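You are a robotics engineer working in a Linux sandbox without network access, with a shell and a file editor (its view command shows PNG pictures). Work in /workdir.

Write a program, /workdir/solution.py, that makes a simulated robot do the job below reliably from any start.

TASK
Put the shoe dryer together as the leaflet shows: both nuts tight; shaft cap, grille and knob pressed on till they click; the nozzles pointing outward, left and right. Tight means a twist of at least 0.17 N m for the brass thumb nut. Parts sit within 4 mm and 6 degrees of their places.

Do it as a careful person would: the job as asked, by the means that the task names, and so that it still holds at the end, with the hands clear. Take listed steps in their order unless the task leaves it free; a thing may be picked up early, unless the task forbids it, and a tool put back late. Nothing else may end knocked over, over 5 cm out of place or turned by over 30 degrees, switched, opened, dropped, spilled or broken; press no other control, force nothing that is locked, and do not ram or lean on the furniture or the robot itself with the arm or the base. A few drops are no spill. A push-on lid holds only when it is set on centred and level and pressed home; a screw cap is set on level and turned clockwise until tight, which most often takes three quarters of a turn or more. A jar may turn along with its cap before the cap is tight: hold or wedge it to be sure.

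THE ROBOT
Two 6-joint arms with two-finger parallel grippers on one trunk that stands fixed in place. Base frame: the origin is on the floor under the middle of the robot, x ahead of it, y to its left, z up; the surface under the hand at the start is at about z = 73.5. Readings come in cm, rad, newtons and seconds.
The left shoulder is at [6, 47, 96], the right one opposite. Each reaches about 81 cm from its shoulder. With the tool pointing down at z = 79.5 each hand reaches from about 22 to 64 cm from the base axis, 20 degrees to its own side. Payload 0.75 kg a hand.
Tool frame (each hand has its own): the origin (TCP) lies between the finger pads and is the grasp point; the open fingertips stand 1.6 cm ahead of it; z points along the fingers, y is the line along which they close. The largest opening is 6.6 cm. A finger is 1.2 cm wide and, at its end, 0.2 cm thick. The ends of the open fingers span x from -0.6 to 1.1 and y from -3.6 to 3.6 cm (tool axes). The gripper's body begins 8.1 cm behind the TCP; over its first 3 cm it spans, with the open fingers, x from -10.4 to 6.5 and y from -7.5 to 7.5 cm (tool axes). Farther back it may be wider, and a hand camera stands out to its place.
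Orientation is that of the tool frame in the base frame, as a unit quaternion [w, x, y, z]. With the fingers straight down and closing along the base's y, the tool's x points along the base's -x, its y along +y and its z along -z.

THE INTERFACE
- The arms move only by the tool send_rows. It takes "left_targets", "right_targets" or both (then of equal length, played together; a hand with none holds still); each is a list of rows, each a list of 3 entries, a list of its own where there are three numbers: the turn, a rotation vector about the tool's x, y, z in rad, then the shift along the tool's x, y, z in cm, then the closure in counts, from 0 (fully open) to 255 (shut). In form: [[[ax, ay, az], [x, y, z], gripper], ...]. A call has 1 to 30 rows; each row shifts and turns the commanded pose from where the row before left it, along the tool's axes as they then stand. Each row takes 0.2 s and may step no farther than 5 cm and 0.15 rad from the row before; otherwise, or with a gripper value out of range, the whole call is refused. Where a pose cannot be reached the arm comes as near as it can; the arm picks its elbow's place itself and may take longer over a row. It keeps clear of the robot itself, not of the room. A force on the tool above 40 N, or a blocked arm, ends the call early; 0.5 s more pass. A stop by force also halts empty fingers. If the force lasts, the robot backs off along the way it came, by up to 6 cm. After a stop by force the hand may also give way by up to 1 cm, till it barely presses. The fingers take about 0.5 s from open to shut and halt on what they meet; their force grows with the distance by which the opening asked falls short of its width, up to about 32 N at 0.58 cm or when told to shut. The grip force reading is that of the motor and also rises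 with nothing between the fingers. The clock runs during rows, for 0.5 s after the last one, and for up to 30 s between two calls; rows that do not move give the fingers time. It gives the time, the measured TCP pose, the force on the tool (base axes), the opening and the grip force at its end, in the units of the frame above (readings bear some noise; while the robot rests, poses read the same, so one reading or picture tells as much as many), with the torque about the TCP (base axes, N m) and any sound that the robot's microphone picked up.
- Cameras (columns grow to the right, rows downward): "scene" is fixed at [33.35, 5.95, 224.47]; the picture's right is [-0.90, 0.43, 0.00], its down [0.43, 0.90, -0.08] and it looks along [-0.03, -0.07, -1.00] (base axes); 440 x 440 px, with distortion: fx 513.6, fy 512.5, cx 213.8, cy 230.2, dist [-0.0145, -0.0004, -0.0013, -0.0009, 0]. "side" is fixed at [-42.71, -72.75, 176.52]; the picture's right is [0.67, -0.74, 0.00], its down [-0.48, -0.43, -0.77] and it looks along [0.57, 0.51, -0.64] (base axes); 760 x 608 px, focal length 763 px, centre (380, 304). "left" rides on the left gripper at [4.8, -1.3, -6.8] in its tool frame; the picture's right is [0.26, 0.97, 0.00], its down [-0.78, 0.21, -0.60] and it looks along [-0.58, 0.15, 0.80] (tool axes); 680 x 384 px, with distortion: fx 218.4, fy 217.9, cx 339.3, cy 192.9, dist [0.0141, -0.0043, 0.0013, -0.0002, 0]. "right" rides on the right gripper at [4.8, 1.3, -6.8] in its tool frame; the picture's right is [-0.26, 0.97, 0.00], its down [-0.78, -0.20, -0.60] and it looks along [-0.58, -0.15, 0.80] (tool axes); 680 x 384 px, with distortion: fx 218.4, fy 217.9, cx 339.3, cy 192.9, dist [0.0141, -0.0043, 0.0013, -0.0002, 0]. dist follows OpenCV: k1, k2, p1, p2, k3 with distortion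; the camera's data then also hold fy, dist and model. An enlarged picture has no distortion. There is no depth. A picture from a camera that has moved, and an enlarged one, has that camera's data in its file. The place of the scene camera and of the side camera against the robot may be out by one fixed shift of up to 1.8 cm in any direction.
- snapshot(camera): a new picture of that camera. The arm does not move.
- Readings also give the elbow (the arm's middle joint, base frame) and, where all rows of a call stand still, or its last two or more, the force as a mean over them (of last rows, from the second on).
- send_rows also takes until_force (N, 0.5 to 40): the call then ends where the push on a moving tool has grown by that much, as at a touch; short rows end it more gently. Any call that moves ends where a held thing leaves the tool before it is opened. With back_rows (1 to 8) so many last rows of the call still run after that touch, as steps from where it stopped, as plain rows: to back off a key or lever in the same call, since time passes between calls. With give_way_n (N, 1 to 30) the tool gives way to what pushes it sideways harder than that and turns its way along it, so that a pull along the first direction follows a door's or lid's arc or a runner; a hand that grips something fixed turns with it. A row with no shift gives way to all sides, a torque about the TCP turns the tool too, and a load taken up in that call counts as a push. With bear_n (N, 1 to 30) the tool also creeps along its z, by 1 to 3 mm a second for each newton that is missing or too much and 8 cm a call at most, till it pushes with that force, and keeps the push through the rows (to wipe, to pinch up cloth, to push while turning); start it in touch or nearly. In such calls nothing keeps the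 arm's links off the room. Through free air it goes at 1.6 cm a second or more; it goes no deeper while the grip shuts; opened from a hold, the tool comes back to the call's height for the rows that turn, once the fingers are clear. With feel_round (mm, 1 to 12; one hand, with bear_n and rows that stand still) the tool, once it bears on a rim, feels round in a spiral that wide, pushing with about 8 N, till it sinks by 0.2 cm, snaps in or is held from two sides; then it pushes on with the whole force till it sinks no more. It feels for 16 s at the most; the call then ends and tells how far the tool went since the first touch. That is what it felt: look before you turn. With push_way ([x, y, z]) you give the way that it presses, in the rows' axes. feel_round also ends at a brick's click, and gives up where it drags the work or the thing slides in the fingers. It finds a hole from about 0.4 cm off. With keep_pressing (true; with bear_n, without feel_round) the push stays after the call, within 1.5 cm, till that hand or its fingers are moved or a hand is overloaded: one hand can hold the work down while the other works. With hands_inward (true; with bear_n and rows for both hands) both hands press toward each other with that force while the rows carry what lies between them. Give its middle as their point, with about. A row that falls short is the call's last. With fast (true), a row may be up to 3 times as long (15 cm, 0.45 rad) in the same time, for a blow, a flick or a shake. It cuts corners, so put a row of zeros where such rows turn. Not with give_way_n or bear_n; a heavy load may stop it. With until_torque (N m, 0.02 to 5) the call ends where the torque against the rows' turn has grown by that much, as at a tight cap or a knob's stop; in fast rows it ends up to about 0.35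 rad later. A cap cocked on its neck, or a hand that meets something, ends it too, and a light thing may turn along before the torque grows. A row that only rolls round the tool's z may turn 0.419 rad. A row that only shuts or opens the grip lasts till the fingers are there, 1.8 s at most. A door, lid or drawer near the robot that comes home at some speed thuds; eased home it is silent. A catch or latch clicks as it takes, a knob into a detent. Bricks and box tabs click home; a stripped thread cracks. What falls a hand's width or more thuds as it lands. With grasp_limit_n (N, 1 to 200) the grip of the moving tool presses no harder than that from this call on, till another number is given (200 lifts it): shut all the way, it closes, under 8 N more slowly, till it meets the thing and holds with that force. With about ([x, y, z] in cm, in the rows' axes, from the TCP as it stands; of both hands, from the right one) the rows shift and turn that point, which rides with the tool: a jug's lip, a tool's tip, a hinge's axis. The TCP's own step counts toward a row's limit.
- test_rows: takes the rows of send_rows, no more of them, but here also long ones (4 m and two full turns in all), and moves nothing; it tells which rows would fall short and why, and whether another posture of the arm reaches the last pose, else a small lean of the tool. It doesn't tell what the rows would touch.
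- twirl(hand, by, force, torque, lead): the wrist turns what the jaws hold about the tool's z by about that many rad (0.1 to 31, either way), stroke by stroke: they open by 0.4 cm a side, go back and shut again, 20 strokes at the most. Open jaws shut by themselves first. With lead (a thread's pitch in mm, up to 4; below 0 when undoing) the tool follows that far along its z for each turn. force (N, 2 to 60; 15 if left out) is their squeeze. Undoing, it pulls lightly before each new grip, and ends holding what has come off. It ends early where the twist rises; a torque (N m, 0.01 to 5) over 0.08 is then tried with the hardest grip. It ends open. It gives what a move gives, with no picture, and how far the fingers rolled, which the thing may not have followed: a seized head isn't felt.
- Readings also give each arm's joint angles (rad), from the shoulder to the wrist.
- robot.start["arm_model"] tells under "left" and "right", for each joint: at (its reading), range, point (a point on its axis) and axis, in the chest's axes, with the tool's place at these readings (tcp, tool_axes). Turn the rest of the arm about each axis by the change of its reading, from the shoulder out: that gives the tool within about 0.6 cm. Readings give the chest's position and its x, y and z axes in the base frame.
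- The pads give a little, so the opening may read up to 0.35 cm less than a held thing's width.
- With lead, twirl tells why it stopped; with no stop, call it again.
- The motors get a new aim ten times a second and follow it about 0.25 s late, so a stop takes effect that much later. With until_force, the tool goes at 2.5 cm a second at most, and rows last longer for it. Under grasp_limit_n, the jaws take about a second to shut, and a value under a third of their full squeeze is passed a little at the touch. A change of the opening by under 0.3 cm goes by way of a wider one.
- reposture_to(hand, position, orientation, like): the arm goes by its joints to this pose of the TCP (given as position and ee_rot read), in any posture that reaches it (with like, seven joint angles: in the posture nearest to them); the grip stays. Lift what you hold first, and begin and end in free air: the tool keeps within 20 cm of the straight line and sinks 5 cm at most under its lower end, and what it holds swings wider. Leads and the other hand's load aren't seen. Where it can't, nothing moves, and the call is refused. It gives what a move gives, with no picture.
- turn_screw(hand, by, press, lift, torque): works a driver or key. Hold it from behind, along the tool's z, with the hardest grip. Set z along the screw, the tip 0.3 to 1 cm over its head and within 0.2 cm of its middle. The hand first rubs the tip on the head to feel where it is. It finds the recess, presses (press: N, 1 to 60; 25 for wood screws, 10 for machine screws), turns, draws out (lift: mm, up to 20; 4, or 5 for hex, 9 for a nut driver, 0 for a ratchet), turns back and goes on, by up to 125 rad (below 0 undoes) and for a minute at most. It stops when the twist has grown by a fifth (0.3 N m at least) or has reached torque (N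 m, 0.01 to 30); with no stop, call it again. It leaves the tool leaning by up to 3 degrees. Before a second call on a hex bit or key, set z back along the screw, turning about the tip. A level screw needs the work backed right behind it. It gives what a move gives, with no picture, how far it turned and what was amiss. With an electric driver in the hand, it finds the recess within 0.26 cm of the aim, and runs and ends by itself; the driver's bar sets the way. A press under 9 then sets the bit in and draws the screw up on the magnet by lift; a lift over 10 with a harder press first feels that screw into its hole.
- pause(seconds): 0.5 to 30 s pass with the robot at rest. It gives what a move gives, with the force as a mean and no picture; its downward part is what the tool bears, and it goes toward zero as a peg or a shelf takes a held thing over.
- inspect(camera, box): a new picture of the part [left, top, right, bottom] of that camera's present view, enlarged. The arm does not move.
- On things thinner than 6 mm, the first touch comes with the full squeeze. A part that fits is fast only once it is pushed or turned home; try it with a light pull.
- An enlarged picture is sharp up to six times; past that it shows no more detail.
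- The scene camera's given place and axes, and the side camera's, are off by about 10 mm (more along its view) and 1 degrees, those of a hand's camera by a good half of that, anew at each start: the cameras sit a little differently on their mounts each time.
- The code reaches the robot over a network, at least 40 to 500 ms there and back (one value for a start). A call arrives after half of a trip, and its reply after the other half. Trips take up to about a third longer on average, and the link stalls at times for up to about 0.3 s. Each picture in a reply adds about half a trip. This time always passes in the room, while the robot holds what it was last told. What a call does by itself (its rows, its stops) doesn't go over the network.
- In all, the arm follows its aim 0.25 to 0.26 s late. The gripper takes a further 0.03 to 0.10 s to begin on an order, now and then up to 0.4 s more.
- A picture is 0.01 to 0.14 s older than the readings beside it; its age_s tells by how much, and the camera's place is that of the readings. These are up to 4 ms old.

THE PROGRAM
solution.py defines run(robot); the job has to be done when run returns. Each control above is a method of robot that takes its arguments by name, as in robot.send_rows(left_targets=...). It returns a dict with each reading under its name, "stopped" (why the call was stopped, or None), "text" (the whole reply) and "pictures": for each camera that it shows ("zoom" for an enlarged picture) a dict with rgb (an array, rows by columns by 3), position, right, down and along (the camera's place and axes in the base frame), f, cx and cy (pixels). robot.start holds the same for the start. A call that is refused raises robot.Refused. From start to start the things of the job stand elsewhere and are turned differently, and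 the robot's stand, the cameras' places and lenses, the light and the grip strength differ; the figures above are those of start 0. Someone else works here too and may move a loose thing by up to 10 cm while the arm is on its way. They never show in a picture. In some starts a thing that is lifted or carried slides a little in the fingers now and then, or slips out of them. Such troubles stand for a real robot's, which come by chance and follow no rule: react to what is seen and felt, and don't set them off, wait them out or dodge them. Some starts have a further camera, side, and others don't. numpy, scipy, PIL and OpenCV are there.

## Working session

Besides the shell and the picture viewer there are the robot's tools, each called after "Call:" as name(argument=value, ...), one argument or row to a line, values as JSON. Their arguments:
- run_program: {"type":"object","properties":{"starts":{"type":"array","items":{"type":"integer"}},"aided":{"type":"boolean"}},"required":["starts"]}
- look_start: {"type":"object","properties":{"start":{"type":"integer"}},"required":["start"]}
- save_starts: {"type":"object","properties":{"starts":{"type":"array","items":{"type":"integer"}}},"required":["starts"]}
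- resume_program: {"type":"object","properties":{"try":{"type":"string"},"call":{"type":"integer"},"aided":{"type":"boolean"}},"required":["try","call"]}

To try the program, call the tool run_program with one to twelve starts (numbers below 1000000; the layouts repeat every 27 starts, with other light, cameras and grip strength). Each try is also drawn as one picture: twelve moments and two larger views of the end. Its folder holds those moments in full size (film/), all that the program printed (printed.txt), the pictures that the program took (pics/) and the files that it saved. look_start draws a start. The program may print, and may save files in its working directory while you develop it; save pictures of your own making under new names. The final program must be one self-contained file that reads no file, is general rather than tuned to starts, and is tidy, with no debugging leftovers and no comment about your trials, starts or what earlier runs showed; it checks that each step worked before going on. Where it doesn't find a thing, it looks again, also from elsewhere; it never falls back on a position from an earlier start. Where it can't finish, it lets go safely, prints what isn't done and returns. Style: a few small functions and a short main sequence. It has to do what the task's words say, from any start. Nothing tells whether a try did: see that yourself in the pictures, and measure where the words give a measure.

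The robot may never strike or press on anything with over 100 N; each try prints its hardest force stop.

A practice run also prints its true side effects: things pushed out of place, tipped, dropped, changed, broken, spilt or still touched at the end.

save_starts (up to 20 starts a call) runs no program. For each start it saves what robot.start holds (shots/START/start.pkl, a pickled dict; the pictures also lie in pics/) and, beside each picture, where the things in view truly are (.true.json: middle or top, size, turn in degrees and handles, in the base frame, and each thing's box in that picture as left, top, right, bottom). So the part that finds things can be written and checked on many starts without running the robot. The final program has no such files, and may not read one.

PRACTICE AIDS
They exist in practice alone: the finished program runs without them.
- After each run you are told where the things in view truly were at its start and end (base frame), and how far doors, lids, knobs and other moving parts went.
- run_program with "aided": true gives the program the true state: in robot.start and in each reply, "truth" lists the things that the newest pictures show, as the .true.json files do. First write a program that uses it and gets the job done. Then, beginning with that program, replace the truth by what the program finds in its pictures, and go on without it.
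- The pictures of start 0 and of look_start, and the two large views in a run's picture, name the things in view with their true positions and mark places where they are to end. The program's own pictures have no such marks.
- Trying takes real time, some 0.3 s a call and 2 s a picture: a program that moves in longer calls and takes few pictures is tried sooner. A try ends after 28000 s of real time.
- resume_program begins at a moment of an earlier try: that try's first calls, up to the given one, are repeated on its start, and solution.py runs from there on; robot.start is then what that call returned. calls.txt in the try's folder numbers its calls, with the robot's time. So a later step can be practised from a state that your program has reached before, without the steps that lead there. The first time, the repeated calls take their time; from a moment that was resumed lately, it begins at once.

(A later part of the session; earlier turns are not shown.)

```bash
cd /workdir; cat src/h_bench.py
```

```text
# ---------------------------------------------------------------- planning moves

Slot = collections.namedtuple("Slot", "kind place rim")
SLOTS = {  # each part's place on the housing, and the height at which it first meets its seat
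    "fan": [Slot("fan", flat(0, 0, 1.8), 4.75)],
    "cap": [Slot("cap", flat(0, 0, 4.0), 4.75)],
    "filter": [Slot("filter", flat(x, y, 0.6, math.pi / 2), 3.4) for x, y in GUIDES],
    "pot": [Slot("pot", flat(x, y, 0.6), 1.5) for x, y in RINGS],
    "lid": [Slot("lid", flat(0, 0, RIM), 7.85)],
    "nut": [Slot("nut", flat(x, y, DECK + THREAD), 7.85) for x, y in STUDS],
    "grille": [Slot("grille", flat(0, 0, DECK - 0.28), DECK)],
    "knob": [Slot("knob", flat(*TIMER, DECK), 7.3)],
    "tube": [Slot("long tube" if y > 0 else "short tube", flat(x, y, DECK), 8.6) for x, y in SPIGOTS],
    "nozzle": [Slot("nozzle", flat(x, y, z - SPIGOT, math.pi * (x < 0)), z)
               for x, y in SPIGOTS for z in [DECK + (14.2 if y > 0 else 8.2)]],
}
ALL_SLOTS = [slot for slots in SLOTS.values() for slot in slots]
Move = collections.namedtuple("Move", "cost thing side pick goal slot")
NO_MOVE = Move(np.inf, None, None, None, None, None)


def cheapest(moves):
    return min(moves, key=lambda move: move.cost, default=NO_MOVE)


def tippy(kind, T):
    """A cost for setting a thing down so that it may topple or roll."""
    return TIPPY.get(kind, 0) if T[2, 2] > 0.9 else 4 * (kind == "nut")


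def box_gaps(T, points):
    """How far the points lie outside the footprint of a housing at T."""
    local = abs((points - T[..., None, :2, 3]) @ T[..., :2, :2]) - (13.5, 7.5)
    return norm(np.maximum(local, 0), axis=-1) + np.minimum(local.max(-1), 0)


class Bench:
    """What stands where, and how it can be moved."""

    def __init__(self, chains):
        self.chains, self.things, self.reserved, self.failed, self.ghosts, self.strays = chains, [], [], [], [], set()
        self.ground, self.table = np.full(Terrain.SIZE, TABLE - 0.1, np.float32), np.zeros(Terrain.SIZE, bool)
        self.grid = table_grid(Terrain.CELL, *[(a + 0.1, a + Terrain.CELL * n) for a, n in zip(Terrain.LOW, Terrain.SIZE)])

    def all(self, kind):
        return [thing for thing in self.things if thing.kind == kind]

    def loose(self, kind=None):
        return [t for t in self.things if t.kind in GRIPS and t.slot is None and kind in (None, t.kind)]

    def missing(self, kind):
        return KINDS[kind].count - len(self.all(kind))

    @property
    def housing(self):
        return self.all("housing")[0]

    def fitted(self, slot):
        return next((thing for thing in self.things if thing.slot is slot), None)

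    def on_housing(self, thing):
        return box_gaps(self.housing.T, thing.middle()[None, :2])[0] < 0.5

    def aloft(self, thing):
        """Whether a thing lies on the housing or, being the lid, on anything else."""
        return self.on_housing(thing) or thing.kind == "lid" and thing.T[2, 3] > TABLE + 0.6

    def hear(self, snapped, place):
        """Note that the snap-on part nearest to a place has gone home, or come off."""
        thing = min((t for t in self.things if t.kind in SNAPPING), key=lambda t: norm(t.middle() - place), default=None)
        if thing and thing.slot:
            thing.fast = snapped

    def furnish(self):
        """Add the filters' stand, and lift what stands on the rack or seems sunk in the table."""
        filters = self.all("filter")
        if len(filters) == 2 and not self.all("stand") and norm(filters[0].middle() - filters[1].middle()) < 6:
            x, y, _ = (filters[0].middle() + filters[1].middle()) / 2
            self.things.append(Thing("stand", flat(x, y, TABLE, yaw_of(filters[0].T))))
        for thing in self.loose():
            thing.T = max(thing.T, resting(thing.kind, thing.T, 0), key=lambda T: T[2, 3])
        for rack, thing in itertools.product(self.all("rack"), self.loose()):
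            if (abs(carry(inv(rack.T), thing.T[:3, 3])) < (12.9, 2.7, 2)).all() and thing.T[2, 2] > 0.98:
                thing.T[2, 3] = TABLE + 0.8

    def terrain(self, *without):
        hulls = [hull for thing in self.things if thing not in without for hull in thing.hulls()]
        return Terrain(self.ground, PLATFORM.hulls + hulls, self.failed)

    def options(self, kind, T, terrain, extra=0):
        return {side: best_turns(chain, kind, T, terrain, extra) for side, chain in self.chains.items()}

    def seatings(self, kind, goal, terrain, extra=0):
        """Per arm, the cost of seating a part with each grip."""
        return {side: cost + seating_costs(kind) for side, (cost, _) in self.options(kind, goal, terrain, extra).items()}

    def strokes(self, T, terrain):
        """The best way to spin a nut at T: its cost, the arm, the tool's first pose and the free angle."""
        spins, ways = np.linspace(-2.7, 2.7, 19), []
        for (side, chain), lean in itertools.product(self.chains.items(), (0, 3, 6)):
            x, y, _ = T[:3, 3] - chain.shoulder
            axis = pose(T[:3, 3] + 0.65 * UP, about_z(math.atan2(y, x)) @ about_y(-lean * DEG) @ DOWNWARD)
            tools = np.array([axis @ flat(0, 0, 0, spin) @ pose(-PADS) for spin in spins])
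            cost = efforts(chain, tools, terrain, 3.8)
            ways += [(cost[k:k + n + 1].mean() + lean / 2 + 20 / n, side, tools[k], spins[k + n] - spins[k])
                     for n in (13, 10, 7, 4) for k in range(len(spins) - n)]
        return min(ways, key=lambda way: way[0])

    def joined(self, thing, picks, puts, goal, slot=None):
        moves = []
        for side, (cost, tools) in picks.items():
            best = np.argmin(cost + puts[side])
            moves.append(Move(cost[best] + puts[side][best], thing, side, tools[best], goal, slot))
        return cheapest(moves)

    def direct(self, thing, slot, terrain):
        goal = self.housing.T @ slot.place
        return self.joined(thing, self.options(thing.kind, thing.T, terrain),
                           self.seatings(thing.kind, goal, terrain), goal, slot)

    def relay(self, thing, slot, terrain):
        """The best move to a free seat, in any turn, from which the thing can go on to the slot."""
        kind, moves = thing.kind, []
        picks, seats = self.options(kind, thing.T, terrain), self.seatings(kind, self.housing.T @ slot.place, terrain)
        for other, yaw in itertools.product(ALL_SLOTS, range(0, 360, 45) if kind == "nozzle" else [0]):
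            stop = other._replace(place=other.place @ flat(0, 0, 0, yaw * DEG))
            if other.kind == kind and not self.fitted(other) and norm(self.housing.T @ stop.place - thing.T) > 0.6:
                puts = self.seatings(kind, self.housing.T @ stop.place, terrain)
                move = self.joined(thing, picks, puts, self.housing.T @ stop.place, stop)
                moves.append(move._replace(cost=move.cost + min((puts[side] + seats[side]).min() for side in SIDES)))
        return cheapest(moves)

    def free_spots(self, thing, terrain, shun):
        """Roomy places on the table within easy reach, with what speaks against each."""
        bare = (terrain.levels[0] < TABLE) & self.table
        for T in self.reserved:
            bare &= box_gaps(T, self.grid[..., :2]) > 1.5
        room = Terrain.CELL * cv2.distanceTransform(bare.astype(np.uint8), cv2.DIST_L2, 3)[::8, ::8]
        places = self.grid[::8, ::8]
        room = room - norm(thing.shape.corners[:, :2], axis=1).max()
        far = np.min([norm(places - chain.shoulder, axis=2) for chain in self.chains.values()], 0)
        cost = 6 / room.clip(0.1, 6) + 0.15 * np.maximum(far - 60, 0) + 0.3 * np.maximum(27 - places[..., 0], 0)
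        cost[(room < 1.0) | (abs(places[..., 1]) > 54) | (far > 72)] = np.inf
        for place in shun:
            cost += 0.5 * np.maximum(16 - norm(places[..., :2] - place[:2], axis=2), 0)
        while np.isfinite(cost.min()):
            best = np.unravel_index(cost.argmin(), cost.shape)
            yield cost[best], places[best]
            cost[norm(places - places[best], axis=2) < 6] = np.inf

    def detour(self, thing, goals, terrain, shun=()):
        """The best move to a spot on the table from which the thing can go on to one of the goals."""
        kind, moves = thing.kind, []
        picks = self.options(kind, thing.T, terrain)
        if not any(np.isfinite(cost).any() for cost, _ in picks.values()):
            return NO_MOVE
        seats = [self.seatings(kind, goal, terrain) for goal in goals]
        for against, place in itertools.islice(self.free_spots(thing, terrain, shun), 24 if kind != "nozzle" else 9):
            for rest in rests_of(kind):
                T = resting(kind, shifted(rest, place), 0)
                puts = {side: cost for side, (cost, _) in self.options(kind, T, terrain).items()}
                move = self.joined(thing, picks, puts, T)
                onward = min((puts[side] + seat[side]).min() for side in SIDES for seat in seats)
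                moves.append(move._replace(cost=move.cost + against + min(onward, 30 - 11 * T[2, 2]) + tippy(kind, T)))
        return cheapest(moves)

    def parking(self, thing, chain, held):
        """Where a held thing can be set down; if need be, just as it hangs in the hand."""
        terrain = self.terrain(thing)
        spots = [(against + tippy(thing.kind, rest), resting(thing.kind, shifted(rest, place), 0))
                 for against, place in itertools.islice(self.free_spots(thing, terrain, ()), 16)
                 for rest in rests_of(thing.kind)]
        spots += [(against + 25, resting(thing.kind, pose(spot[:3, 3], about_z(yaw * DEG) @ DOWNWARD @ held[:3, :3]), 0.6))
                  for against, spot in spots[::len(rests_of(thing.kind))] for yaw in range(0, 360, 45)]
        turns = np.array([flat(0, 0, 0, a * DEG) for a in (range(0, 360, 12) if thing.kind in ROUND else [0])])
        return min(spots, key=lambda s: s[0] + efforts(chain, s[1] @ turns @ inv(held), terrain, opening(thing.kind)).min())[1]

    def goals(self, kind):
        base = self.reserved[-1] if self.reserved else self.housing.T
        return [base @ slot.place for slot in ALL_SLOTS if slot.kind == kind]

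    def blocker(self, thing, goal, spared):
        """A loose thing that is in the way of picking this one up, or of seating it."""
        def possible(without):
            terrain = self.terrain(thing, *without)
            picks = self.options(thing.kind, thing.T, terrain)
            seats = [np.zeros(1)] if goal is None else self.seatings(thing.kind, goal, terrain).values()
            return min(cost.min() for cost, _ in picks.values()) + min(cost.min() for cost in seats) < 22

        ends = [thing.middle()] + ([] if goal is None else [goal[:3, 3]])
        others = sorted((t for t in self.loose() if t not in spared and t.kind not in ("lid", "filter")),
                        key=lambda t: min(norm(t.middle() - end) for end in ends))[:8]
        if possible([]) or not possible(others):
            return None
        return next((t for t in others if possible([t])), None) or next(
            t for k, t in enumerate(others) if possible(others[:k + 1]))

    def aside(self, thing, shun, spared=()):
        """The next move toward getting a thing out of the way."""
        move = self.detour(thing, self.goals(thing.kind), self.terrain(thing), shun)
        other = None if move.cost < np.inf or len(spared) > 3 else self.blocker(thing, None, [thing, *spared])
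        return self.aside(other, [thing.middle(), *shun], [thing, *spared]) if other else move

    def next_move(self, slot, brushed=()):
        """The next move toward filling a slot; if need be, one that brushes other loose parts."""
        goal, things = self.housing.T @ slot.place, self.loose(slot.kind)
        terrains = {thing: self.terrain(thing, *brushed) for thing in things}
        move = cheapest(self.direct(thing, slot, terrains[thing]) for thing in things)
        if move.cost < 16:
            return move
        staged = cheapest(self.relay(thing, slot, terrains[thing]) for thing in things)
        if slot.kind not in TIPPY or staged.cost > 30:
            staged = cheapest([staged] + [self.detour(thing, [goal], terrains[thing]) for thing in things])
        if min(move.cost, staged.cost - 3) < 30:
            return move if move.cost < staged.cost + 3 else staged
        for thing in things:
            other = None if brushed else self.blocker(thing, goal, [thing])
            aside = self.aside(other, [thing.middle(), goal[:3, 3]], [thing]) if other else NO_MOVE
            if aside.cost < np.inf:
                return aside
        near = [t for t in self.loose() if min(norm(t.middle() - thing.middle()) for thing in things) < 9]
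        best = cheapest([move, staged])
        return best if best.cost < np.inf or brushed else self.next_move(slot, near)

    def in_order(self, slots):
        """Those far from the arm that brings the parts first, and of these the low ones."""
        y = sum(thing.T[1, 3] for thing in self.loose(slots[0].kind))
        shoulder = self.chains["left" if y > 0 else "right"].shoulder
        return sorted(slots, key=lambda s: (-norm((self.housing.T @ s.place)[:2, 3] - shoulder[:2]) // 8, s.rim))

    def toil(self, T, picks, cramps):
        """About what the job costs with the housing at T, given the costs of each pick and of each slot's tightness."""
        total = sum(min(self.strokes(T @ slot.place, None)[0], 60) for slot in SLOTS["nut"])
        for slot, cramp in zip(ALL_SLOTS, cramps):
            seats = self.seatings(slot.kind, T @ slot.place, None, cramp)
            direct = [(picks[thing][side][0] + seats[side]).min() for thing in self.loose(slot.kind) for side in SIDES]
            staged = min(seats[side].min() for side in SIDES) + (30 if slot.kind == "lid" else 12)
            total += 0.5 * min(*direct, staged, 100)
        return total

    def tugs(self, T, terrain):
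        """The best way to slide the housing to T by the wall that leads."""
        way = (self.housing.T[:3, :3].T @ (T[:3, 3] - self.housing.T[:3, 3]))[:2]
        walls, moves = np.array([13.3, 7.3]), []
        front = np.argmax(abs(way) / walls)
        along = np.eye(2)[1 - front]
        for aside in (0, -1.3, 1.3, -2.6, 2.6):
            place = np.clip(way * walls[front] / abs(way[front]) + aside * along, 2 * along - walls, walls - 2 * along)
            grips = np.array([pinch(WALL, (*place, WALL.heights[0]), (turns + (1 - front) / 2) * math.pi, lean * DEG)
                              for turns in (0, 1) for lean in range(-50, 51, 10)])
            for side, chain in self.chains.items():
                cost = efforts(chain, self.housing.T @ grips, terrain, 2.2) + efforts(chain, T @ grips, None, 2.2)
                tool = self.housing.T @ grips[cost.argmin()]
                moves.append(Move(cost.min() + 2 * abs(aside), self.housing, side, tool, T, None))
        return cheapest(moves)

    def swept(self, T):
        return [shifted(self.housing.T, k * (T - self.housing.T)[:3, 3]) for k in np.linspace(0, 1, 9)]

    def in_path(self, T, points):
        gaps = box_gaps(np.array(self.swept(T)), points[:, :2]).min(1)
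        return gaps[1:].min() < min(gaps[0] - 0.1, 1.5)

    def best_site(self):
        """Where the housing should stand so that the arms can do every step."""
        start, fixed = self.housing.T, self.terrain(*self.loose(), *self.all("stand"))
        clear = self.terrain(self.housing, *self.loose(), *self.all("stand"))
        picks = {thing: self.options(thing.kind, thing.T, clear) for thing in self.loose()}
        box = Terrain(np.zeros_like(self.ground), self.housing.hulls())
        cramps = [crowding(start @ slot.place @ grips_of(slot.kind), box, opening(slot.kind)) for slot in ALL_SLOTS]
        clutter = self.grid[::3, ::3][((self.ground > TABLE + 1) | ~self.table)[::3, ::3]]
        clutter = clutter[norm(clutter - start[:3, 3], axis=1) < 45]
        outlines = {t: carry(t.T, np.r_[t.shape.corners, t.shape.edges[::2, :3]]) for t in self.things if t is not self.housing}
        sites = []
        for dx, dy in itertools.product(np.arange(-24, 4, 2), np.arange(-18, 24, 2)):
            T = shifted(start, (dx, dy, 0))
            way = [t for t, points in outlines.items() if self.in_path(T, points)]
            if math.hypot(dx, dy) > 3 and all(t.kind in ROUND + ("nozzle",) for t in way) and not self.in_path(T, clutter):
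                cost = 1 + 0.05 * math.hypot(dx, dy) + 2.5 * len(way) + 0.3 * self.tugs(T, fixed).cost
                sites += [(cost + self.toil(T, picks, cramps), T)] if cost < np.inf else []
        sites = sorted(sites, key=lambda site: site[0])[:14] + [(self.toil(start, picks, cramps), start)]
        return min(sites, key=lambda site: site[0] + self.shut_in(site[1]))[1]

    def shut_in(self, T):
        """A penalty for loose things that the closed housing at T would keep from being picked up."""
        hulls = [h for t in self.all("rack") for h in t.hulls()] + [h.moved(T) for h in SHAPES["closed housing"].hulls]
        terrain = Terrain(self.ground, PLATFORM.hulls + hulls)
        near = [t for t in self.loose() if t.kind != "filter" and box_gaps(T, t.middle()[None, :2])[0] < 16
                and not self.in_path(T, carry(t.T, t.shape.corners))]
        costs = [min(cost.min() for cost, _ in self.options(t.kind, t.T, terrain).values()) for t in near]
        return sum(np.clip(cost - 5, 0, 40) for cost in costs)
```

```bash
cd /workdir; cat exp/inj2.py; cat exp/common.py; grep -c "found nut.* -[01]\.[0-9]*$" runs/*/log.txt | grep -v ":0"; grep "MOVE nut.*False" runs/*/log.txt | cut -c1-150
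```

```text
import time
T0=time.time()
DROPS=[]
_pick=pick
def pick(cell,arm,thing):
    _pick(cell,arm,thing)
    if DROPS and DROPS[0][0]==thing.kind and thing.T[2,2]>.9:
        kind,h,lean=DROPS.pop(0); tool=arm.tool()
        Ts=np.array([raised(nudged(tool,np.r_[0,0,0,s*lean*DEG*tool[:3,1]],thing.middle()),h) for s in(1,-1)])
        arm.glide(raised(tool,h)); arm.swing(Ts[arm.chain.strain(Ts).argmin()])
        arm.load=None; print('INJECT',kind,h,lean,thing.middle(),thing.T[:3,2])
        arm.grip(4); arm.grip(0)
        raise Trouble(f"the {kind} is not in the fingers",thing)
def tighten(cell,nut): nut.fast=True
@logged
def run(robot):
    cell=Cell(Counted(robot)); cell.start()
    for k in ('fan','cap','filter','pot','lid'): del SLOTS[k]
    DROPS.extend({0:[('nut',2,30),('nut',6,60)],1:[('nut',3,40),('nut',8,75)],2:[('nut',1,22),('nut',9,90)]}[START%3])
    try:
        d=list(DROPS)
        for slot,x in zip(SLOTS['nut'],d): DROPS[:]=[x]; fill(cell,slot)
    finally: stand_down(cell)


import pickle,sys,os
np.set_printoptions(precision=2,suppress=True,linewidth=200)
SHOWN=[0]; CALLS=[0]; TRUTH={}; AUDITS=[0]
NAMES={'dryer housing':'housing','dryer lid':'lid','yellow fan wheel':'fan','red shaft cap':'cap','blue filter':'filter','green charcoal pot':'pot','long air tube':'long tube','short air tube':'short tube','orange nozzle':'nozzle'}
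def audit(cell,view):
    n=cell.robot.n; tr={(t['name'],)+tuple(np.round(t['centre'])):t for k in range(n-9,n+1) for t in TRUTH.get(k,[])}
    for t in tr.values():
        k=NAMES.get(t['name']); c=np.array(t['centre'])
        if k:
            d=min([norm((x.middle()-c)[:2]) for x in cell.bench.all(k)],default=99)
            if d>(1.2 if k!='nozzle' else 1.8 if t.get('tilt',0)<5 else 3.5): print('  AUDIT',k,c,t.get('tilt',0),round(d,1))
    if AUDITS[0]<3: pickle.dump(dict(pic=view.dump,camera=view.camera,truth=list(tr.values()),start={k:v for k,v in cell.robot.start.items() if k!='pictures'}),open('over%d.pkl'%AUDITS[0],'wb'))
    AUDITS[0]+=1; show(view,*[(t.shape,t.T) for t in cell.bench.things])
def show(view,*fits):
    im=(255*(view.rgb[:,:,::-1]/255.)**0.7).astype('u1').copy()
    for shape,T in fits:
        rows=view.visible(shape,T,3000)
        if len(rows):
            _,at,n=view.project(rows,T); d,s=view.nearest_edges(at,n,rows[:,6],3)
            for a,dd,ss in zip(at,d,s): cv2.circle(im,tuple(np.round(a*4).astype(int)),3,(0,255,0) if abs(dd)<1.5 and ss>.25 else (0,0,255),-1,cv2.LINE_AA,2)
    os.makedirs('o',exist_ok=True); cv2.imwrite('o/%03d.jpg'%SHOWN[0],im); print('     [o%03d] c%d'%(SHOWN[0],CALLS[0])); SHOWN[0]+=1
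class Counted:
    def __init__(s,robot,n=0): s.r,s.n,s.start,s.Refused=robot,n,robot.start,robot.Refused
    def __getattr__(s,k):
        f=getattr(s.r,k)
        def g(**kw):
            s.n+=1; CALLS[0]=s.n; r=f(**kw); s.last=r
            for t in r.get('truth',[]): TRUTH.setdefault(s.n,[]).append(t)
            for l in r['text'].splitlines():
                if any(w in l.lower() for w in('sound','click','heard','thud','short','crack')): print('    TEXT',s.n,l[:300])
            return r
        return g
def save(cell,tag):
    b=cell.bench; slots=[s for v in SLOTS.values() for s in v]
    st=dict(n=cell.robot.n,start=cell.robot.start,cal=(cell.calibration.state,cell.calibration.cover),busy=cell.busy,ground=b.ground,table=b.table,
      things=[(t.kind,t.T,[i for i,s in enumerate(slots) if s is t.slot]) for t in b.things],
      stiction={s:a.stiction for s,a in cell.arms.items()},arms={s:(a.lag,a.closure,b.things.index(a.load) if a.load else None,a.held,a.reply) for s,a in cell.arms.items()})
    import gzip; pickle.dump(st,gzip.open(f'st_{tag}.pkl','wb',1)); print('== saved',tag,'call',cell.robot.n,flush=True)
def restore(robot,f):
    import gzip; st=pickle.load(gzip.open(f)); robot=Counted(robot,st['n']); robot.start=st['start']; cell=Cell(robot); b=cell.bench; slots=[s for v in SLOTS.values() for s in v]
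    cell.calibration.state,cell.calibration.cover=st['cal']; cell.busy,b.ground,b.table=st['busy'],st['ground'],st['table']
    for k,T,i in st['things']: b.things.append(Thing(k,T)); b.things[-1].slot=slots[i[0]] if i else None
    for s,(lag,cl,ld,held,reply) in st['arms'].items():
        a=cell.arms[s]; a.lag,a.closure,a.load,a.held=lag,cl,None if ld is None else b.things[ld],held; a.note(reply)
        if 'stiction' in st: a.stiction=st['stiction'][s]
    return cell
def logged(f):
    def run(robot):
        sys.stdout=open('log.txt','w',buffering=1)
        try: f(robot)
        except Exception:
            import traceback; traceback.print_exc(file=sys.stdout)
        finally: sys.stdout.close(); sys.stdout=sys.__stdout__
    return run
def brief(r): return ' | '.join(l for l in r['text'].splitlines() if not any(l.startswith(w) for w in('left_pos','right_pos','left_ee','right_ee','chest','left_joint','right_joint','left_elbow','right_elbow','left_mean','right_mean','left_grasp','right_grasp')))
START=int(os.getcwd().split('start')[-1]) if 'start' in os.getcwd() else -1
runs/035_start208/log.txt:1
runs/020_start0/log.txt:MOVE nut left False 3.2 [25.64 10.51 75.3 ] [-0.  0. -1.] [34.5 31.5 73.5]
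runs/020_start19/log.txt:MOVE nut right False 15.0 [56.43 -3.42 75.49] [ 0.25  0.43 -0.87] [ 56.9 -45.3  73.5]
runs/020_start7/log.txt:MOVE nut left False 6.7 [57.39  7.59 75.49] [ 0.4  -0.29 -0.87] [44.1 28.3 73.5]
runs/020_start9/log.txt:MOVE nut right False 3.3 [34.4  -7.64 75.35] [ 0.12  0.   -0.99] [ 36.1 -53.3  73.5]
runs/020_start9/log.txt:MOVE nut right False 3.5 [34.79 -7.9  75.29] [ 0.12 -0.   -0.99] [ 36.1 -53.3  73.5]
runs/030_start36/log.txt:MOVE nut right False 3.4 [33.81 -7.96 75.45] [-0. -0. -1.] [ 34.5 -43.7  73.5]
runs/030_start38/log.txt:MOVE nut right False 2.8 [29.16 -5.33 75.45] [-0. -0. -1.] [ 58.5 -35.7  73.5]
runs/030_start38/log.txt:MOVE nut right False 4.4 [ 36.71 -21.7   75.41] [ 0.12 -0.   -0.99] [ 55.3 -53.3  73.5]
runs/030_start40/log.txt:MOVE nut left False 4.0 [32.9   9.31 75.45] [ 0. -0. -1.] [34.5 53.9 73.5]
runs/030_start41/log.txt:MOVE nut right False 2.9 [ 32.2  -17.15  75.45] [ 0.  0. -1.] [ 34.5 -53.3  73.5]
runs/030_start43/log.txt:MOVE nut left False 2.6 [35.27  5.88 75.45] [ 0. -0. -1.] [32.9 31.5 73.5]
runs/030_start43/log.txt:MOVE nut left False 2.8 [31.89 14.1  75.45] [-0. -0. -1.] [40.9 31.5 73.5]
runs/030_start52/log.txt:MOVE nut right False 5.8 [ 43.82 -14.38  75.41] [ 0.1  -0.07 -0.99] [ 61.7 -30.9  73.5]
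runs/030_start52/log.txt:MOVE nut right False 6.0 [ 39.67 -12.07  75.34] [-0.17  0.19 -0.97] [ 36.1 -48.5  73.5]
runs/030_start55/log.txt:MOVE nut left False 4.0 [32.42  6.45 75.45] [-0.  0. -1.] [34.5 21.9 73.5]
runs/031_start57/log.txt:MOVE nut left False 2.8 [35.07  2.07 75.45] [-0.  0. -1.] [37.7 31.5 73.5]
runs/031_start65/log.txt:MOVE nut right False 3.6 [ 36.88 -21.68  75.41] [ 0.12 -0.   -0.99] [ 58.5 -53.3  73.5]
runs/031_start67/log.txt:MOVE nut left False 3.2 [27.09  2.55 75.45] [ 0. -0. -1.] [34.5 53.9 73.5]
runs/031_start67/log.txt:MOVE nut left False 4.2 [32.7   9.22 75.45] [-0. -0. -1.] [32.9 33.1 73.5]
runs/031_start78/log.txt:MOVE nut right False 3.8 [ 37.5  -12.98  75.45] [-0.  0. -1.] [ 44.1 -53.3  73.5]
runs/032_start156/log.txt:MOVE nut right False 4.3 [ 38.61 -12.06  75.45] [ 0. -0. -1.] [ 55.3 -37.3  73.5]
runs/032_start159/log.txt:MOVE nut right False 3.3 [ 36.99 -12.98  75.45] [ 0. -0. -1.] [ 45.7 -53.3  73.5]
runs/032_start81/log.txt:MOVE nut left False 3.3 [25.54 10.52 75.45] [-0.  0. -1.] [34.5 42.7 73.5]
runs/032_start84/log.txt:MOVE nut left False 2.8 [35.73  2.19 75.45] [-0. -0. -1.] [37.7 31.5 73.5]
runs/032_start86/log.txt:MOVE nut right False 2.8 [30.74 -4.25 75.45] [-0. -0. -1.] [ 58.5 -51.7  73.5]
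runs/032_start93/log.txt:MOVE nut right False 4.0 [33.99 -9.72 75.45] [ 0. -0. -1.] [ 44.1 -53.3  73.5]
runs/032_start99/log.txt:MOVE nut left False 3.7 [39.38 11.43 75.41] [ 0.12 -0.   -0.99] [32.9 47.5 73.5]
runs/032_start99/log.txt:MOVE nut right False 3.9 [ 28.71 -14.07  75.41] [-0.06 -0.11 -0.99] [ 34.5 -32.5  73.5]
runs/033_start106/log.txt:MOVE nut right False 4.7 [ 38.87 -11.53  75.41] [ 0.11 -0.05 -0.99] [ 60.1 -38.9  73.5]
runs/033_start106/log.txt:MOVE nut right False 5.3 [ 44.14 -14.57  75.53] [ 0.25  0.05 -0.97] [ 61.7 -30.9  73.5]
runs/033_start86/log.txt:MOVE nut right False 2.9 [30.72 -4.21 75.45] [-0. -0. -1.] [ 48.9 -27.7  73.5]
runs/033_start94/log.txt:MOVE nut left False 3.2 [28.02  2.48 75.45] [ 0. -0. -1.] [34.5 53.9 73.5]
runs/033_start94/log.txt:MOVE nut left False 4.3 [33.    9.24 75.45] [ 0.  0. -1.] [32.9 34.7 73.5]
runs/033_start95/log.txt:MOVE nut right False 2.9 [ 32.35 -17.2   75.45] [ 0. -0. -1.] [ 34.5 -53.3  73.5]
runs/033_start97/log.txt:MOVE nut left False 2.6 [35.46  6.03 75.45] [ 0. -0. -1.] [34.5 33.1 73.5]
runs/033_start97/log.txt:MOVE nut left False 2.7 [32.07 14.27 75.45] [ 0. -0. -1.] [34.5 53.9 73.5]
runs/033_start99/log.txt:MOVE nut left False 3.6 [39.62 11.27 75.41] [ 0.12  0.03 -0.99] [32.9 47.5 73.5]
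runs/033_start99/log.txt:MOVE nut right False 3.7 [ 28.83 -14.21  75.45] [-0. -0. -1.] [ 47.3 -53.3  73.5]
runs/034_start165/log.txt:MOVE nut left False 2.9 [35.73  2.3  75.45] [-0. -0. -1.] [39.3 31.5 73.5]
runs/034_start171/log.txt:MOVE nut right False 3.7 [33.69 -7.57 75.41] [ 0.12  0.   -0.99] [ 32.9 -46.9  73.5]
runs/034_start173/log.txt:MOVE nut right False 3.4 [ 37.35 -21.51  75.45] [ 0. -0. -1.] [ 58.5 -35.7  73.5]
runs/034_start186/log.txt:MOVE nut right False 3.6 [ 36.83 -13.06  75.45] [ 0. -0. -1.] [ 45.7 -53.3  73.5]
runs/034_start99/log.txt:MOVE nut left False 3.6 [39.4  11.4  75.41] [ 0.12  0.03 -0.99] [32.9 47.5 73.5]
runs/034_start99/log.txt:MOVE nut right False 3.9 [ 28.63 -13.98  75.41] [-0.04 -0.12 -0.99] [ 34.5 -32.5  73.5]
runs/035_start208/log.txt:MOVE nut left False 16.2 [51.41 13.62 75.59] [-0.2  -0.16 -0.97] [55.3  49.1  74.69]
runs/035_start208/log.txt:MOVE nut left False 14.7 [51.91 13.39 75.75] [-0.01 -0.01 -1.  ] [55.3 49.1 73.9]
runs/036_start194/log.txt:MOVE nut right False 2.6 [30.63 -3.96 75.45] [ 0.  0. -1.] [ 58.5 -53.3  73.5]
runs/036_start217/log.txt:MOVE nut left False 4.1 [32.56  6.61 75.45] [-0. -0. -1.] [36.1 21.9 73.5]
runs/036_start219/log.txt:MOVE nut left False 2.8 [34.68  1.51 75.45] [ 0. -0. -1.] [37.7 31.5 73.5]
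runs/036_start225/log.txt:MOVE nut right False 3.6 [34.07 -7.82 75.45] [-0. -0. -1.] [ 28.1 -24.5  73.5]
runs/036_start229/log.txt:MOVE nut right False 3.2 [27.24  2.33 75.45] [-0. -0. -1.] [ 36.1 -46.9  73.5]
runs/036_start229/log.txt:MOVE nut left False 4.0 [32.85  9.15 75.45] [ 0.  0. -1.] [34.5 53.9 73.5]
runs/036_start230/log.txt:MOVE nut right False 2.8 [ 32.62 -16.96  75.45] [ 0. -0. -1.] [ 36.1 -53.3  73.5]
runs/036_start241/log.txt:MOVE nut right False 4.5 [ 39.37 -11.75  75.45] [-0.  0. -1.] [ 37.7 -50.1  73.5]
runs/036_start241/log.txt:MOVE nut right False 4.8 [ 44.22 -14.62  75.45] [-0.  0. -1.] [ 36.1 -45.3  73.5]
runs/037_start219/log.txt:MOVE nut left False 2.9 [35.46  1.71 75.45] [ 0. -0. -1.] [37.7 31.5 73.5]
runs/037_start244/log.txt:MOVE nut left False 4.0 [32.07  6.25 75.45] [-0.  0. -1.] [32.9 21.9 73.5]
runs/037_start248/log.txt:MOVE nut right False 3.4 [30.99 -4.62 75.45] [ 0.  0. -1.] [ 48.9 -29.3  73.5]
runs/037_start252/log.txt:MOVE nut right False 3.8 [33.28 -7.92 75.45] [ 0. -0. -1.] [ 40.9 -53.3  73.5]
runs/037_start261/log.txt:MOVE nut left False 3.3 [40.37 11.15 75.45] [-0. -0. -1.] [40.9 50.7 73.5]
runs/037_start261/log.txt:MOVE nut right False 4.3 [ 29.53 -14.24  75.41] [-0.06 -0.11 -0.99] [ 61.7 -40.5  73.5]
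```

```bash
cd /workdir; cat src/c_track.py; sed -n '100,244p' src/a_geom.py
```

```text
# ---------------------------------------------------------------- fitting shapes to pictures

PAD = 48


class Lens:
    """A pinhole camera at a pose."""

    def __init__(self, picture, camera):
        self.f, self.centre = picture["f"], np.array([picture["cx"], picture["cy"]])
        self.size, self.camera, self.eye = np.array(picture["rgb"].shape[1::-1]), camera, camera[:3, 3]

    def local(self, points):
        return (points - self.camera[:3, 3]) @ self.camera[:3, :3]

    def pixels(self, points):
        p = self.local(points)
        return self.centre + self.f * p[..., :2] / np.maximum(p[..., 2:], 0.1)

    def inside(self, points, margin=3):
        at = self.pixels(points)
        return ((at > margin) & (at < self.size - 1 - margin)).all(-1) & (self.local(points)[..., 2] > 2)

    def on_level(self, pixels, z):
        """Where the rays of these pixels meet the height z."""
        flat_rays = (np.asarray(pixels, float) - self.centre) / self.f
        rays = flat_rays @ self.camera[:3, :2].T + self.camera[:3, 2]
        return self.camera[:3, 3] + rays * (z - self.camera[2, 3]) / np.minimum(rays[..., 2:], -0.05)


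class View(Lens):
    """An undistorted picture, its camera's pose and the solids that block it."""

    def __init__(self, picture, camera, blockers=()):
        super().__init__(picture, camera)
        self.rgb, self.blockers, self.maps = np.ascontiguousarray(picture["rgb"]), list(blockers), {}
        light = cv2.GaussianBlur(np.log(self.rgb.astype(np.float32) + 20), (0, 0), 0.9)
        gx, gy = (cv2.Sobel(light, -1, a, 1 - a, scale=1 / 8) for a in (1, 0))
        mean = np.full((1, 3), 1 / 3)
        self.tensor = cv2.merge([cv2.transform(g, mean) for g in (gx * gx, gx * gy, gy * gy)])
        self.slope = cv2.merge([cv2.transform(g, mean) for g in (gx, gy)])
        self.faint = max(0.018, 3.0 * math.sqrt(np.median(self.tensor[::4, ::4, 0])))

    def free(self, points):
        seen = self.inside(points)
        if seen.any():
            aim = unit(points[seen].mean(0) - self.eye)
            spread = math.acos(min(1, (unit(points[seen] - self.eye) @ aim).min()))
            for hull in self.blockers:
                way = hull.middle - self.eye
                far = math.sqrt(way @ way)
                if far < hull.radius or math.acos(min(1, way @ aim / far)) < spread + math.asin(hull.radius / far):
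                    seen[seen] = ~hull.hides(points[seen], self.eye)
        return seen

    def visible(self, shape, T, most=1200):
        """The contour samples of the shape at T (in its own frame) that this view shows."""
        eye = carry(inv(T), self.camera[:3, 3])
        rows = shape.contours(eye)
        rows = rows[self.free(carry(T, rows[:, :3]))]
        rows = rows[abs((unit(rows[:, :3] - eye) * rows[:, 3:6]).sum(1)) < 0.996]
        rows = rows[np.linspace(0, len(rows) - 1, min(len(rows), most)).astype(int)]
        for hull in shape.hulls:
            rows = rows[~hull.hides(rows[:, :3], eye)]
        return rows

    def project(self, rows, T):
        points = carry(T, rows[:, :3])
        at = self.pixels(points)
        along = unit(self.pixels(points + 0.01 * rows[:, 3:6] @ T[:3, :3].T) - at)
        return points, at, np.c_[-along[:, 1], along[:, 0]]

    def sample(self, image, at):
        at = at.astype(np.float32)
        return cv2.remap(image, at[..., 0], at[..., 1], cv2.INTER_LINEAR)

    def contrast(self, tensor, nx, ny):
        """Edge contrast across the normal (nx, ny), less that along it."""
        across = nx * nx * tensor[..., 0] + 2 * nx * ny * tensor[..., 1] + ny * ny * tensor[..., 2]
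        along = tensor[..., 0] + tensor[..., 2] - across
        return np.sqrt(np.maximum(across - 3 * along, 0))

    def nearest_edges(self, at, normals, shades, reach):
        """Per sample: the signed distance to the likeliest edge, and its strength."""
        steps = np.arange(-reach - 1, reach + 2)
        spots = at[:, None] + steps[:, None] * normals[:, None]
        along = 1.5 * np.c_[normals[:, 1], -normals[:, 0]][:, None]
        tensor = sum(self.sample(self.tensor, spots + k * along) for k in (-1, 0, 1)) / 3
        c = self.contrast(tensor, normals[:, :1], normals[:, 1:])
        left, mid, right = c[:, :-2], c[:, 1:-1], c[:, 2:]
        rise = (self.sample(self.slope, spots[:, 1:-1]) * normals[:, None]).sum(2) * shades[:, None]
        strength = (mid / (mid + 0.5 * self.faint)) ** 2 * ((mid > left) & (mid >= right) & (rise <= 0))
        best = np.arange(len(at)), (strength * np.exp(-(steps[1:-1] / (1.3 * reach)) ** 2)).argmax(1)
        fine = 0.5 * (left - right)[best] / np.minimum((left - 2 * mid + right)[best], -1e-9)
        return steps[1:-1][best[1]] + np.clip(fine, -0.5, 0.5), strength[best]

    def edge_maps(self, cell):
        """Coarse, padded maps of edge strength for eight directions."""
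        if cell not in self.maps:
            maps = []
            for a in np.arange(8) * math.pi / 8:
                c = self.contrast(self.tensor, math.cos(a), math.sin(a))
                c = cv2.dilate(c * c / (c * c + 2 * self.faint ** 2), np.ones((cell + 1, cell + 1)))
                maps.append(np.pad(cv2.GaussianBlur(c[cell // 2::cell, cell // 2::cell], (0, 0), 0.6), PAD))
            self.maps[cell] = maps
        return self.maps[cell]

    def best_shifts(self, shape, T, reach, count, paint=None):
        """Scores and poses, shifted across the view by up to reach cm, where the edges
        match best; with a paint mask, also where the body lies on that paint."""
        rows = self.visible(shape, T, 160)
        if len(rows) < 12:
            return []
        points, at, normals = self.project(rows, T)
        scale = self.f / self.local(points)[:, 2].mean()
        cell = int(np.clip(math.sqrt(reach * scale) / 2, 2, 8))
        n = min(math.ceil(reach * scale / cell), PAD - 2)
        maps, bins = self.edge_maps(cell), direction_bins(normals)
        corners = (at // cell).astype(int) + PAD - n
        score = sum(maps[b][v:v + 2 * n + 1, u:u + 2 * n + 1] for b, (u, v) in zip(bins, corners)) / len(at)
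        if paint is not None:
            grid = cell * np.stack(np.meshgrid(*[np.arange(-n, n + 1)] * 2), -1).reshape(-1, 2)
            body = self.sample(paint, self.pixels(carry(T, shape.body))[:, None] + grid)
            score *= body.mean(0).reshape(score.shape) ** 0.5
        peaks = np.argwhere(score == cv2.dilate(score, np.ones((5, 5))))
        peaks = peaks[np.argsort(-score[tuple(peaks.T)])[:count]]
        middle = points.mean(0)
        aims = middle + (peaks[:, ::-1] - n) @ self.camera[:3, :2].T * cell / scale
        return [(score[tuple(p)], pose(self.eye, between(middle - self.eye, aim - self.eye)) @ pose(-self.eye) @ T)
                for p, aim in zip(peaks, aims)]

    def best_slides(self, shape, T, reach):
        """Scores and poses, slid on the table by up to reach cm and turned, where the edges match best."""
        rows, maps, found = self.visible(shape, T, 120), np.array(self.edge_maps(6)), []
        steps = np.arange(-reach, reach + 0.1, 0.4)
        shifts = np.stack(np.meshgrid(steps, steps, [0]), -1).reshape(-1, 3)
        for yaw in np.arange(-2.5 * reach, 2.5 * reach + 1, 2.5) * DEG if len(rows) > 12 else []:
            S = T @ flat(0, 0, 0, yaw)
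            points, _, normals = self.project(rows, S)
            at = np.clip(self.pixels(points + shifts[:, None]) // 6, -1, self.size // 6 + 1).astype(int) + PAD
            score = maps[direction_bins(normals), at[..., 1], at[..., 0]].mean(1)
            found += [(score[k], shifted(S, shifts[k])) for k in np.argsort(-score)[:12]]
        return found


def direction_bins(normals):
    return np.round(np.arctan2(normals[:, 1], normals[:, 0]) * 8 / math.pi).astype(int) % 8


def distinct(guesses, count):
    """The best of these scored poses, without near repeats."""
    kept = []
    for score, T in sorted(guesses, key=lambda guess: -guess[0]):
        if len(kept) < count and all(norm(T[:3, 3] - S[:3, 3]) > 0.6 or norm(T[:3, :3] - S[:3, :3]) > 0.3 for _, S in kept):
            kept.append((score, T))
    return kept


class Fit:
    """A fitted pose, the share of its edges that were found, and its covariance about the middle."""

    def __init__(self, T, score=0.0, count=0, cover=np.eye(6) * 99, middle=(0, 0, 0)):
        self.T, self.score, self.count, self.cover, self.middle = T, score, count, cover, middle
        self.spread = np.sqrt(np.diag(cover))


def doubt(shift, tilt, axes=np.eye(3)):
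    """Information matrix for a pose known to shift (cm) and tilt (degrees) along axes."""
    sigma = np.r_[np.broadcast_to(shift, 3), np.broadcast_to(tilt, 3) * DEG]
    frame = np.kron(np.eye(2), axes)
    return frame @ np.diag(sigma ** -2.0) @ frame.T


def edge_equations(view, rows, T, pivot, reach):
    points, at, normals = view.project(rows, T)
    miss, strength = view.nearest_edges(at, normals, rows[:, 6], reach)
    p = view.local(points)
    pull = np.c_[normals, -(normals * p[:, :2]).sum(1) / p[:, 2]] * (view.f / p[:, 2:]) @ view.camera[:3, :3].T
    return np.c_[pull, cross(points - pivot, pull)], miss, strength, view.f / p[:, 2]


def refine(shape, views, T, prior, information, reaches=(9, 6, 4, 3, 2, 2)):
    """Move T till the shape's edges lie on those of the views."""
    middle = shape.middle
    for k, reach in enumerate(reaches):
        if k % 2 == 0:
            seen = [(v, rows) for v in views for rows in [v.visible(shape, T)] if len(rows) > 5]
        if not seen:
            return Fit(T)
        pivot = carry(T, middle)
        parts = [edge_equations(v, rows, T, pivot, reach) for v, rows in seen]
        J, miss, strength, scale = (np.concatenate(p) for p in zip(*parts))
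        noise = np.hypot(0.6, 0.012 * scale)
        drift, step = offset(T, prior, middle), np.zeros(6)
        for width in (0.6 * reach, 0.35 * reach, 0.2 * reach):
            weight = strength / (1 + ((miss - J @ step) / np.hypot(width, noise)) ** 2) ** 2
            weight *= 0.15 / (noise ** 2 + 0.01 * reach ** 2)
            H = J.T @ (J * weight[:, None]) + information
            step = np.linalg.solve(H, J.T @ (weight * miss) - information @ drift)
        T = nudged(T, step, pivot)
    score = np.mean(strength * np.exp(-0.5 * ((miss - J @ step) / (1.6 * noise)) ** 2))
    return Fit(T, score, len(miss), inv(H), middle)


def locate(shape, views, prior, information, reach=0.0, tries=3):
    """The best fit within about reach cm of the prior pose."""
    starts = [prior] + ([T for _, T in views[0].best_shifts(shape, prior, reach, tries)] if reach else [])
    fits = [refine(shape, views, T, prior, information) for T in starts]
    most = max(f.count for f in fits)
    return max(fits, key=lambda f: f.score * min(1, f.count / (0.6 * most + 1)))
        self.middle = corners.mean(0)
        self.radius = norm(corners - self.middle, axis=1).max()

    def moved(self, T):
        normals = self.planes[:, :3] @ T[:3, :3].T
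        return Hull(carry(T, self.corners), np.c_[normals, self.planes[:, 3] - normals @ T[:3, 3]])

    def gap(self, points):
        return (points @ self.planes[:, :3].T + self.planes[:, 3]).max(-1)

    def hides(self, points, eye, skin=0.04):
        rays = eye - points
        along = np.clip(((self.middle - points) * rays).sum(1) / (rays * rays).sum(1), 0, 1)
        hidden = norm(points + along[:, None] * rays - self.middle, axis=1) < self.radius
        if hidden.any():
            height = points[hidden] @ self.planes[:, :3].T + self.planes[:, 3] + skin
            rate = rays[hidden] @ self.planes[:, :3].T
            cut = -height / np.where(abs(rate) < 1e-9, 1e-9, rate)
            enter = np.where(rate < 0, cut, 0).max(1)
            hidden[hidden] = np.maximum(enter, 0) < np.where(rate >= 0, cut, 1).min(1)
        return hidden


class Shape:
    """What a thing shows: sharp edges (point, tangent, shade), round sections whose
    outline depends on the view (centre, axis, shade, radius, taper) and solid hulls.
    Shade is 1 where the inner (left) side is the lighter one, -1 the darker, 0 either."""

    def __init__(self, edges=(), sections=(), hulls=()):
        self.edges = np.reshape(edges, (-1, 7))
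        self.sections = np.reshape(sections, (-1, 9))
        self.hulls = list(hulls)

    def __add__(self, other):
        return Shape(np.r_[self.edges, other.edges], np.r_[self.sections, other.sections],
                     self.hulls + other.hulls)

    def moved(self, T):
        def move(rows):
            return np.c_[carry(T, rows[:, :3]), rows[:, 3:6] @ T[:3, :3].T, rows[:, 6:]]
        return Shape(move(self.edges), move(self.sections), [h.moved(T) for h in self.hulls])

    def at(self, *places):
        return sum((self.moved(flat(*p)) for p in places), Shape())

    def corners(self):
        return np.concatenate([h.corners for h in self.hulls] or [self.edges[:, :3]])

    def middle(self):
        return (self.corners.min(0) + self.corners.max(0)) / 2

    def radius(self):
        return norm(self.corners - self.middle, axis=1).max()

    def body(self):
        """Points spread through the inside."""
        points = np.random.default_rng(0).uniform(self.corners.min(0), self.corners.max(0), (1000, 3))
        return points[np.min([h.gap(points) for h in self.hulls], 0) < -0.08][:40]

    def contours(self, eye):
        """Points and tangents of all edges and outlines, as seen from eye."""
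        centre, axis, shade, radius, taper = np.split(self.sections, [3, 6, 7, 8], axis=1)
        rise = ((eye - centre) * axis).sum(1, keepdims=True)
        across = eye - centre - rise * axis
        cos = (radius + taper * rise) / np.maximum(norm(across, axis=1, keepdims=True), 1e-6)
        sin = np.sqrt(np.clip(1 - cos ** 2, 0, 1))
        rows = [self.edges]
        for side in (-1, 1):
            out = cos * unit(across) + side * sin * cross(axis, unit(across))
            point = centre + radius * out
            tangent = unit(cross(eye - point, out - taper * axis))
            rows.append(np.c_[point, tangent, shade][abs(cos[:, 0]) < 0.97])
        return np.concatenate(rows)


def circle(radius, z, shade=0, count=None):
    a = np.linspace(0, 2 * math.pi, count or 16 + 12 * round(radius * 2), endpoint=False)
    return Shape([(radius * math.cos(t), radius * math.sin(t), z, -math.sin(t), math.cos(t), 0, shade) for t in a])


def path(points, shade=0, spacing=0.25):
    shape = Shape()
    for a, b in itertools.pairwise(np.array(points, float)):
        count = max(1, round(norm(b - a) / spacing))
        shape += Shape([(*(a + (k + 0.5) / count * (b - a)), *unit(b - a), shade) for k in range(count)])
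    return shape


def rectangle(x, y, z, shade=0, corner=0.0, spacing=0.25):
    """The level outline from -x to x and -y to y, its corners rounded."""
    angles = np.linspace(0, math.pi / 2, 4 if corner else 1)
    points = [(a * (x - corner) + corner * math.cos(t), b * (y - corner) + corner * math.sin(t), z)
              for k, (a, b) in enumerate([(1, 1), (-1, 1), (-1, -1), (1, -1)]) for t in angles + k * math.pi / 2]
    return path(points + points[:1], shade, spacing)


def solid(*spans):
    return Shape(hulls=[Hull(np.array(list(itertools.product(*spans)), float))])


def block(x, y, low, high, shade=0, spacing=0.25):
    shape = solid((-x, x), (-y, y), (low, high)) + rectangle(x, y, high, shade, 0, spacing)
    for a, b in itertools.product((-x, x), (-y, y)):
        shape += path([(a, b, low), (a, b, high)], 0, spacing)
    return shape


def cone(r0, z0, r1, z1, shade=0, spacing=0.2):
    count = max(1, round((z1 - z0) / spacing))
    steps = (np.arange(count) + 0.5) / count
    sections = [(0, 0, z0 + s * (z1 - z0), 0, 0, 1, shade, r0 + s * (r1 - r0), (r1 - r0) / (z1 - z0)) for s in steps]
    corners = np.r_[circle(r0, z0, 0, 14).edges, circle(r1, z1, 0, 14).edges][:, :3]
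    return Shape(sections=sections, hulls=[Hull(corners)])


def rod(radius, low, high, shade=0, spacing=0.2):
    return cone(radius, low, radius, high, shade, spacing)


def ring(inner, outer, z):
    """A level ring that is lighter than what lies beside it."""
    return circle(inner, z, -1) + circle(outer, z, 1)


def bead(edges, radius, shade=0):
    """A rounded edge whose middle line runs along the given edges."""
    rows = edges.edges
    return Shape(sections=np.c_[rows[:, :6], np.tile((shade, radius, 0), (len(rows), 1))])


def horn(knots, count=28):
    """A bent pipe through the knots (x, z, radius); also the pose of its mouth."""
    curve = CubicSpline(np.linspace(0, 1, len(knots)), knots)
    steps = np.linspace(0, 1, count + 1)
    sections, frames = [], []
    for (x, z, r), (dx, dz, dr) in zip(curve(steps), curve(steps, 1)):
        frames.append(pose((x, 0, z), turn((0, math.atan2(dx, dz), 0))))
        sections.append((x, 0, z, *frames[-1][:3, 2], 0, r, dr / math.hypot(dx, dz)))
    rims = [circle(s[7] - 0.02, 0, 0, 12).moved(T).edges[:, :3] for s, T in zip(sections, frames)]
    hulls = [Hull(np.r_[a, b]) for a, b in itertools.pairwise(rims[::4])]
    return Shape(sections=sections, hulls=hulls), frames[-1]
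```

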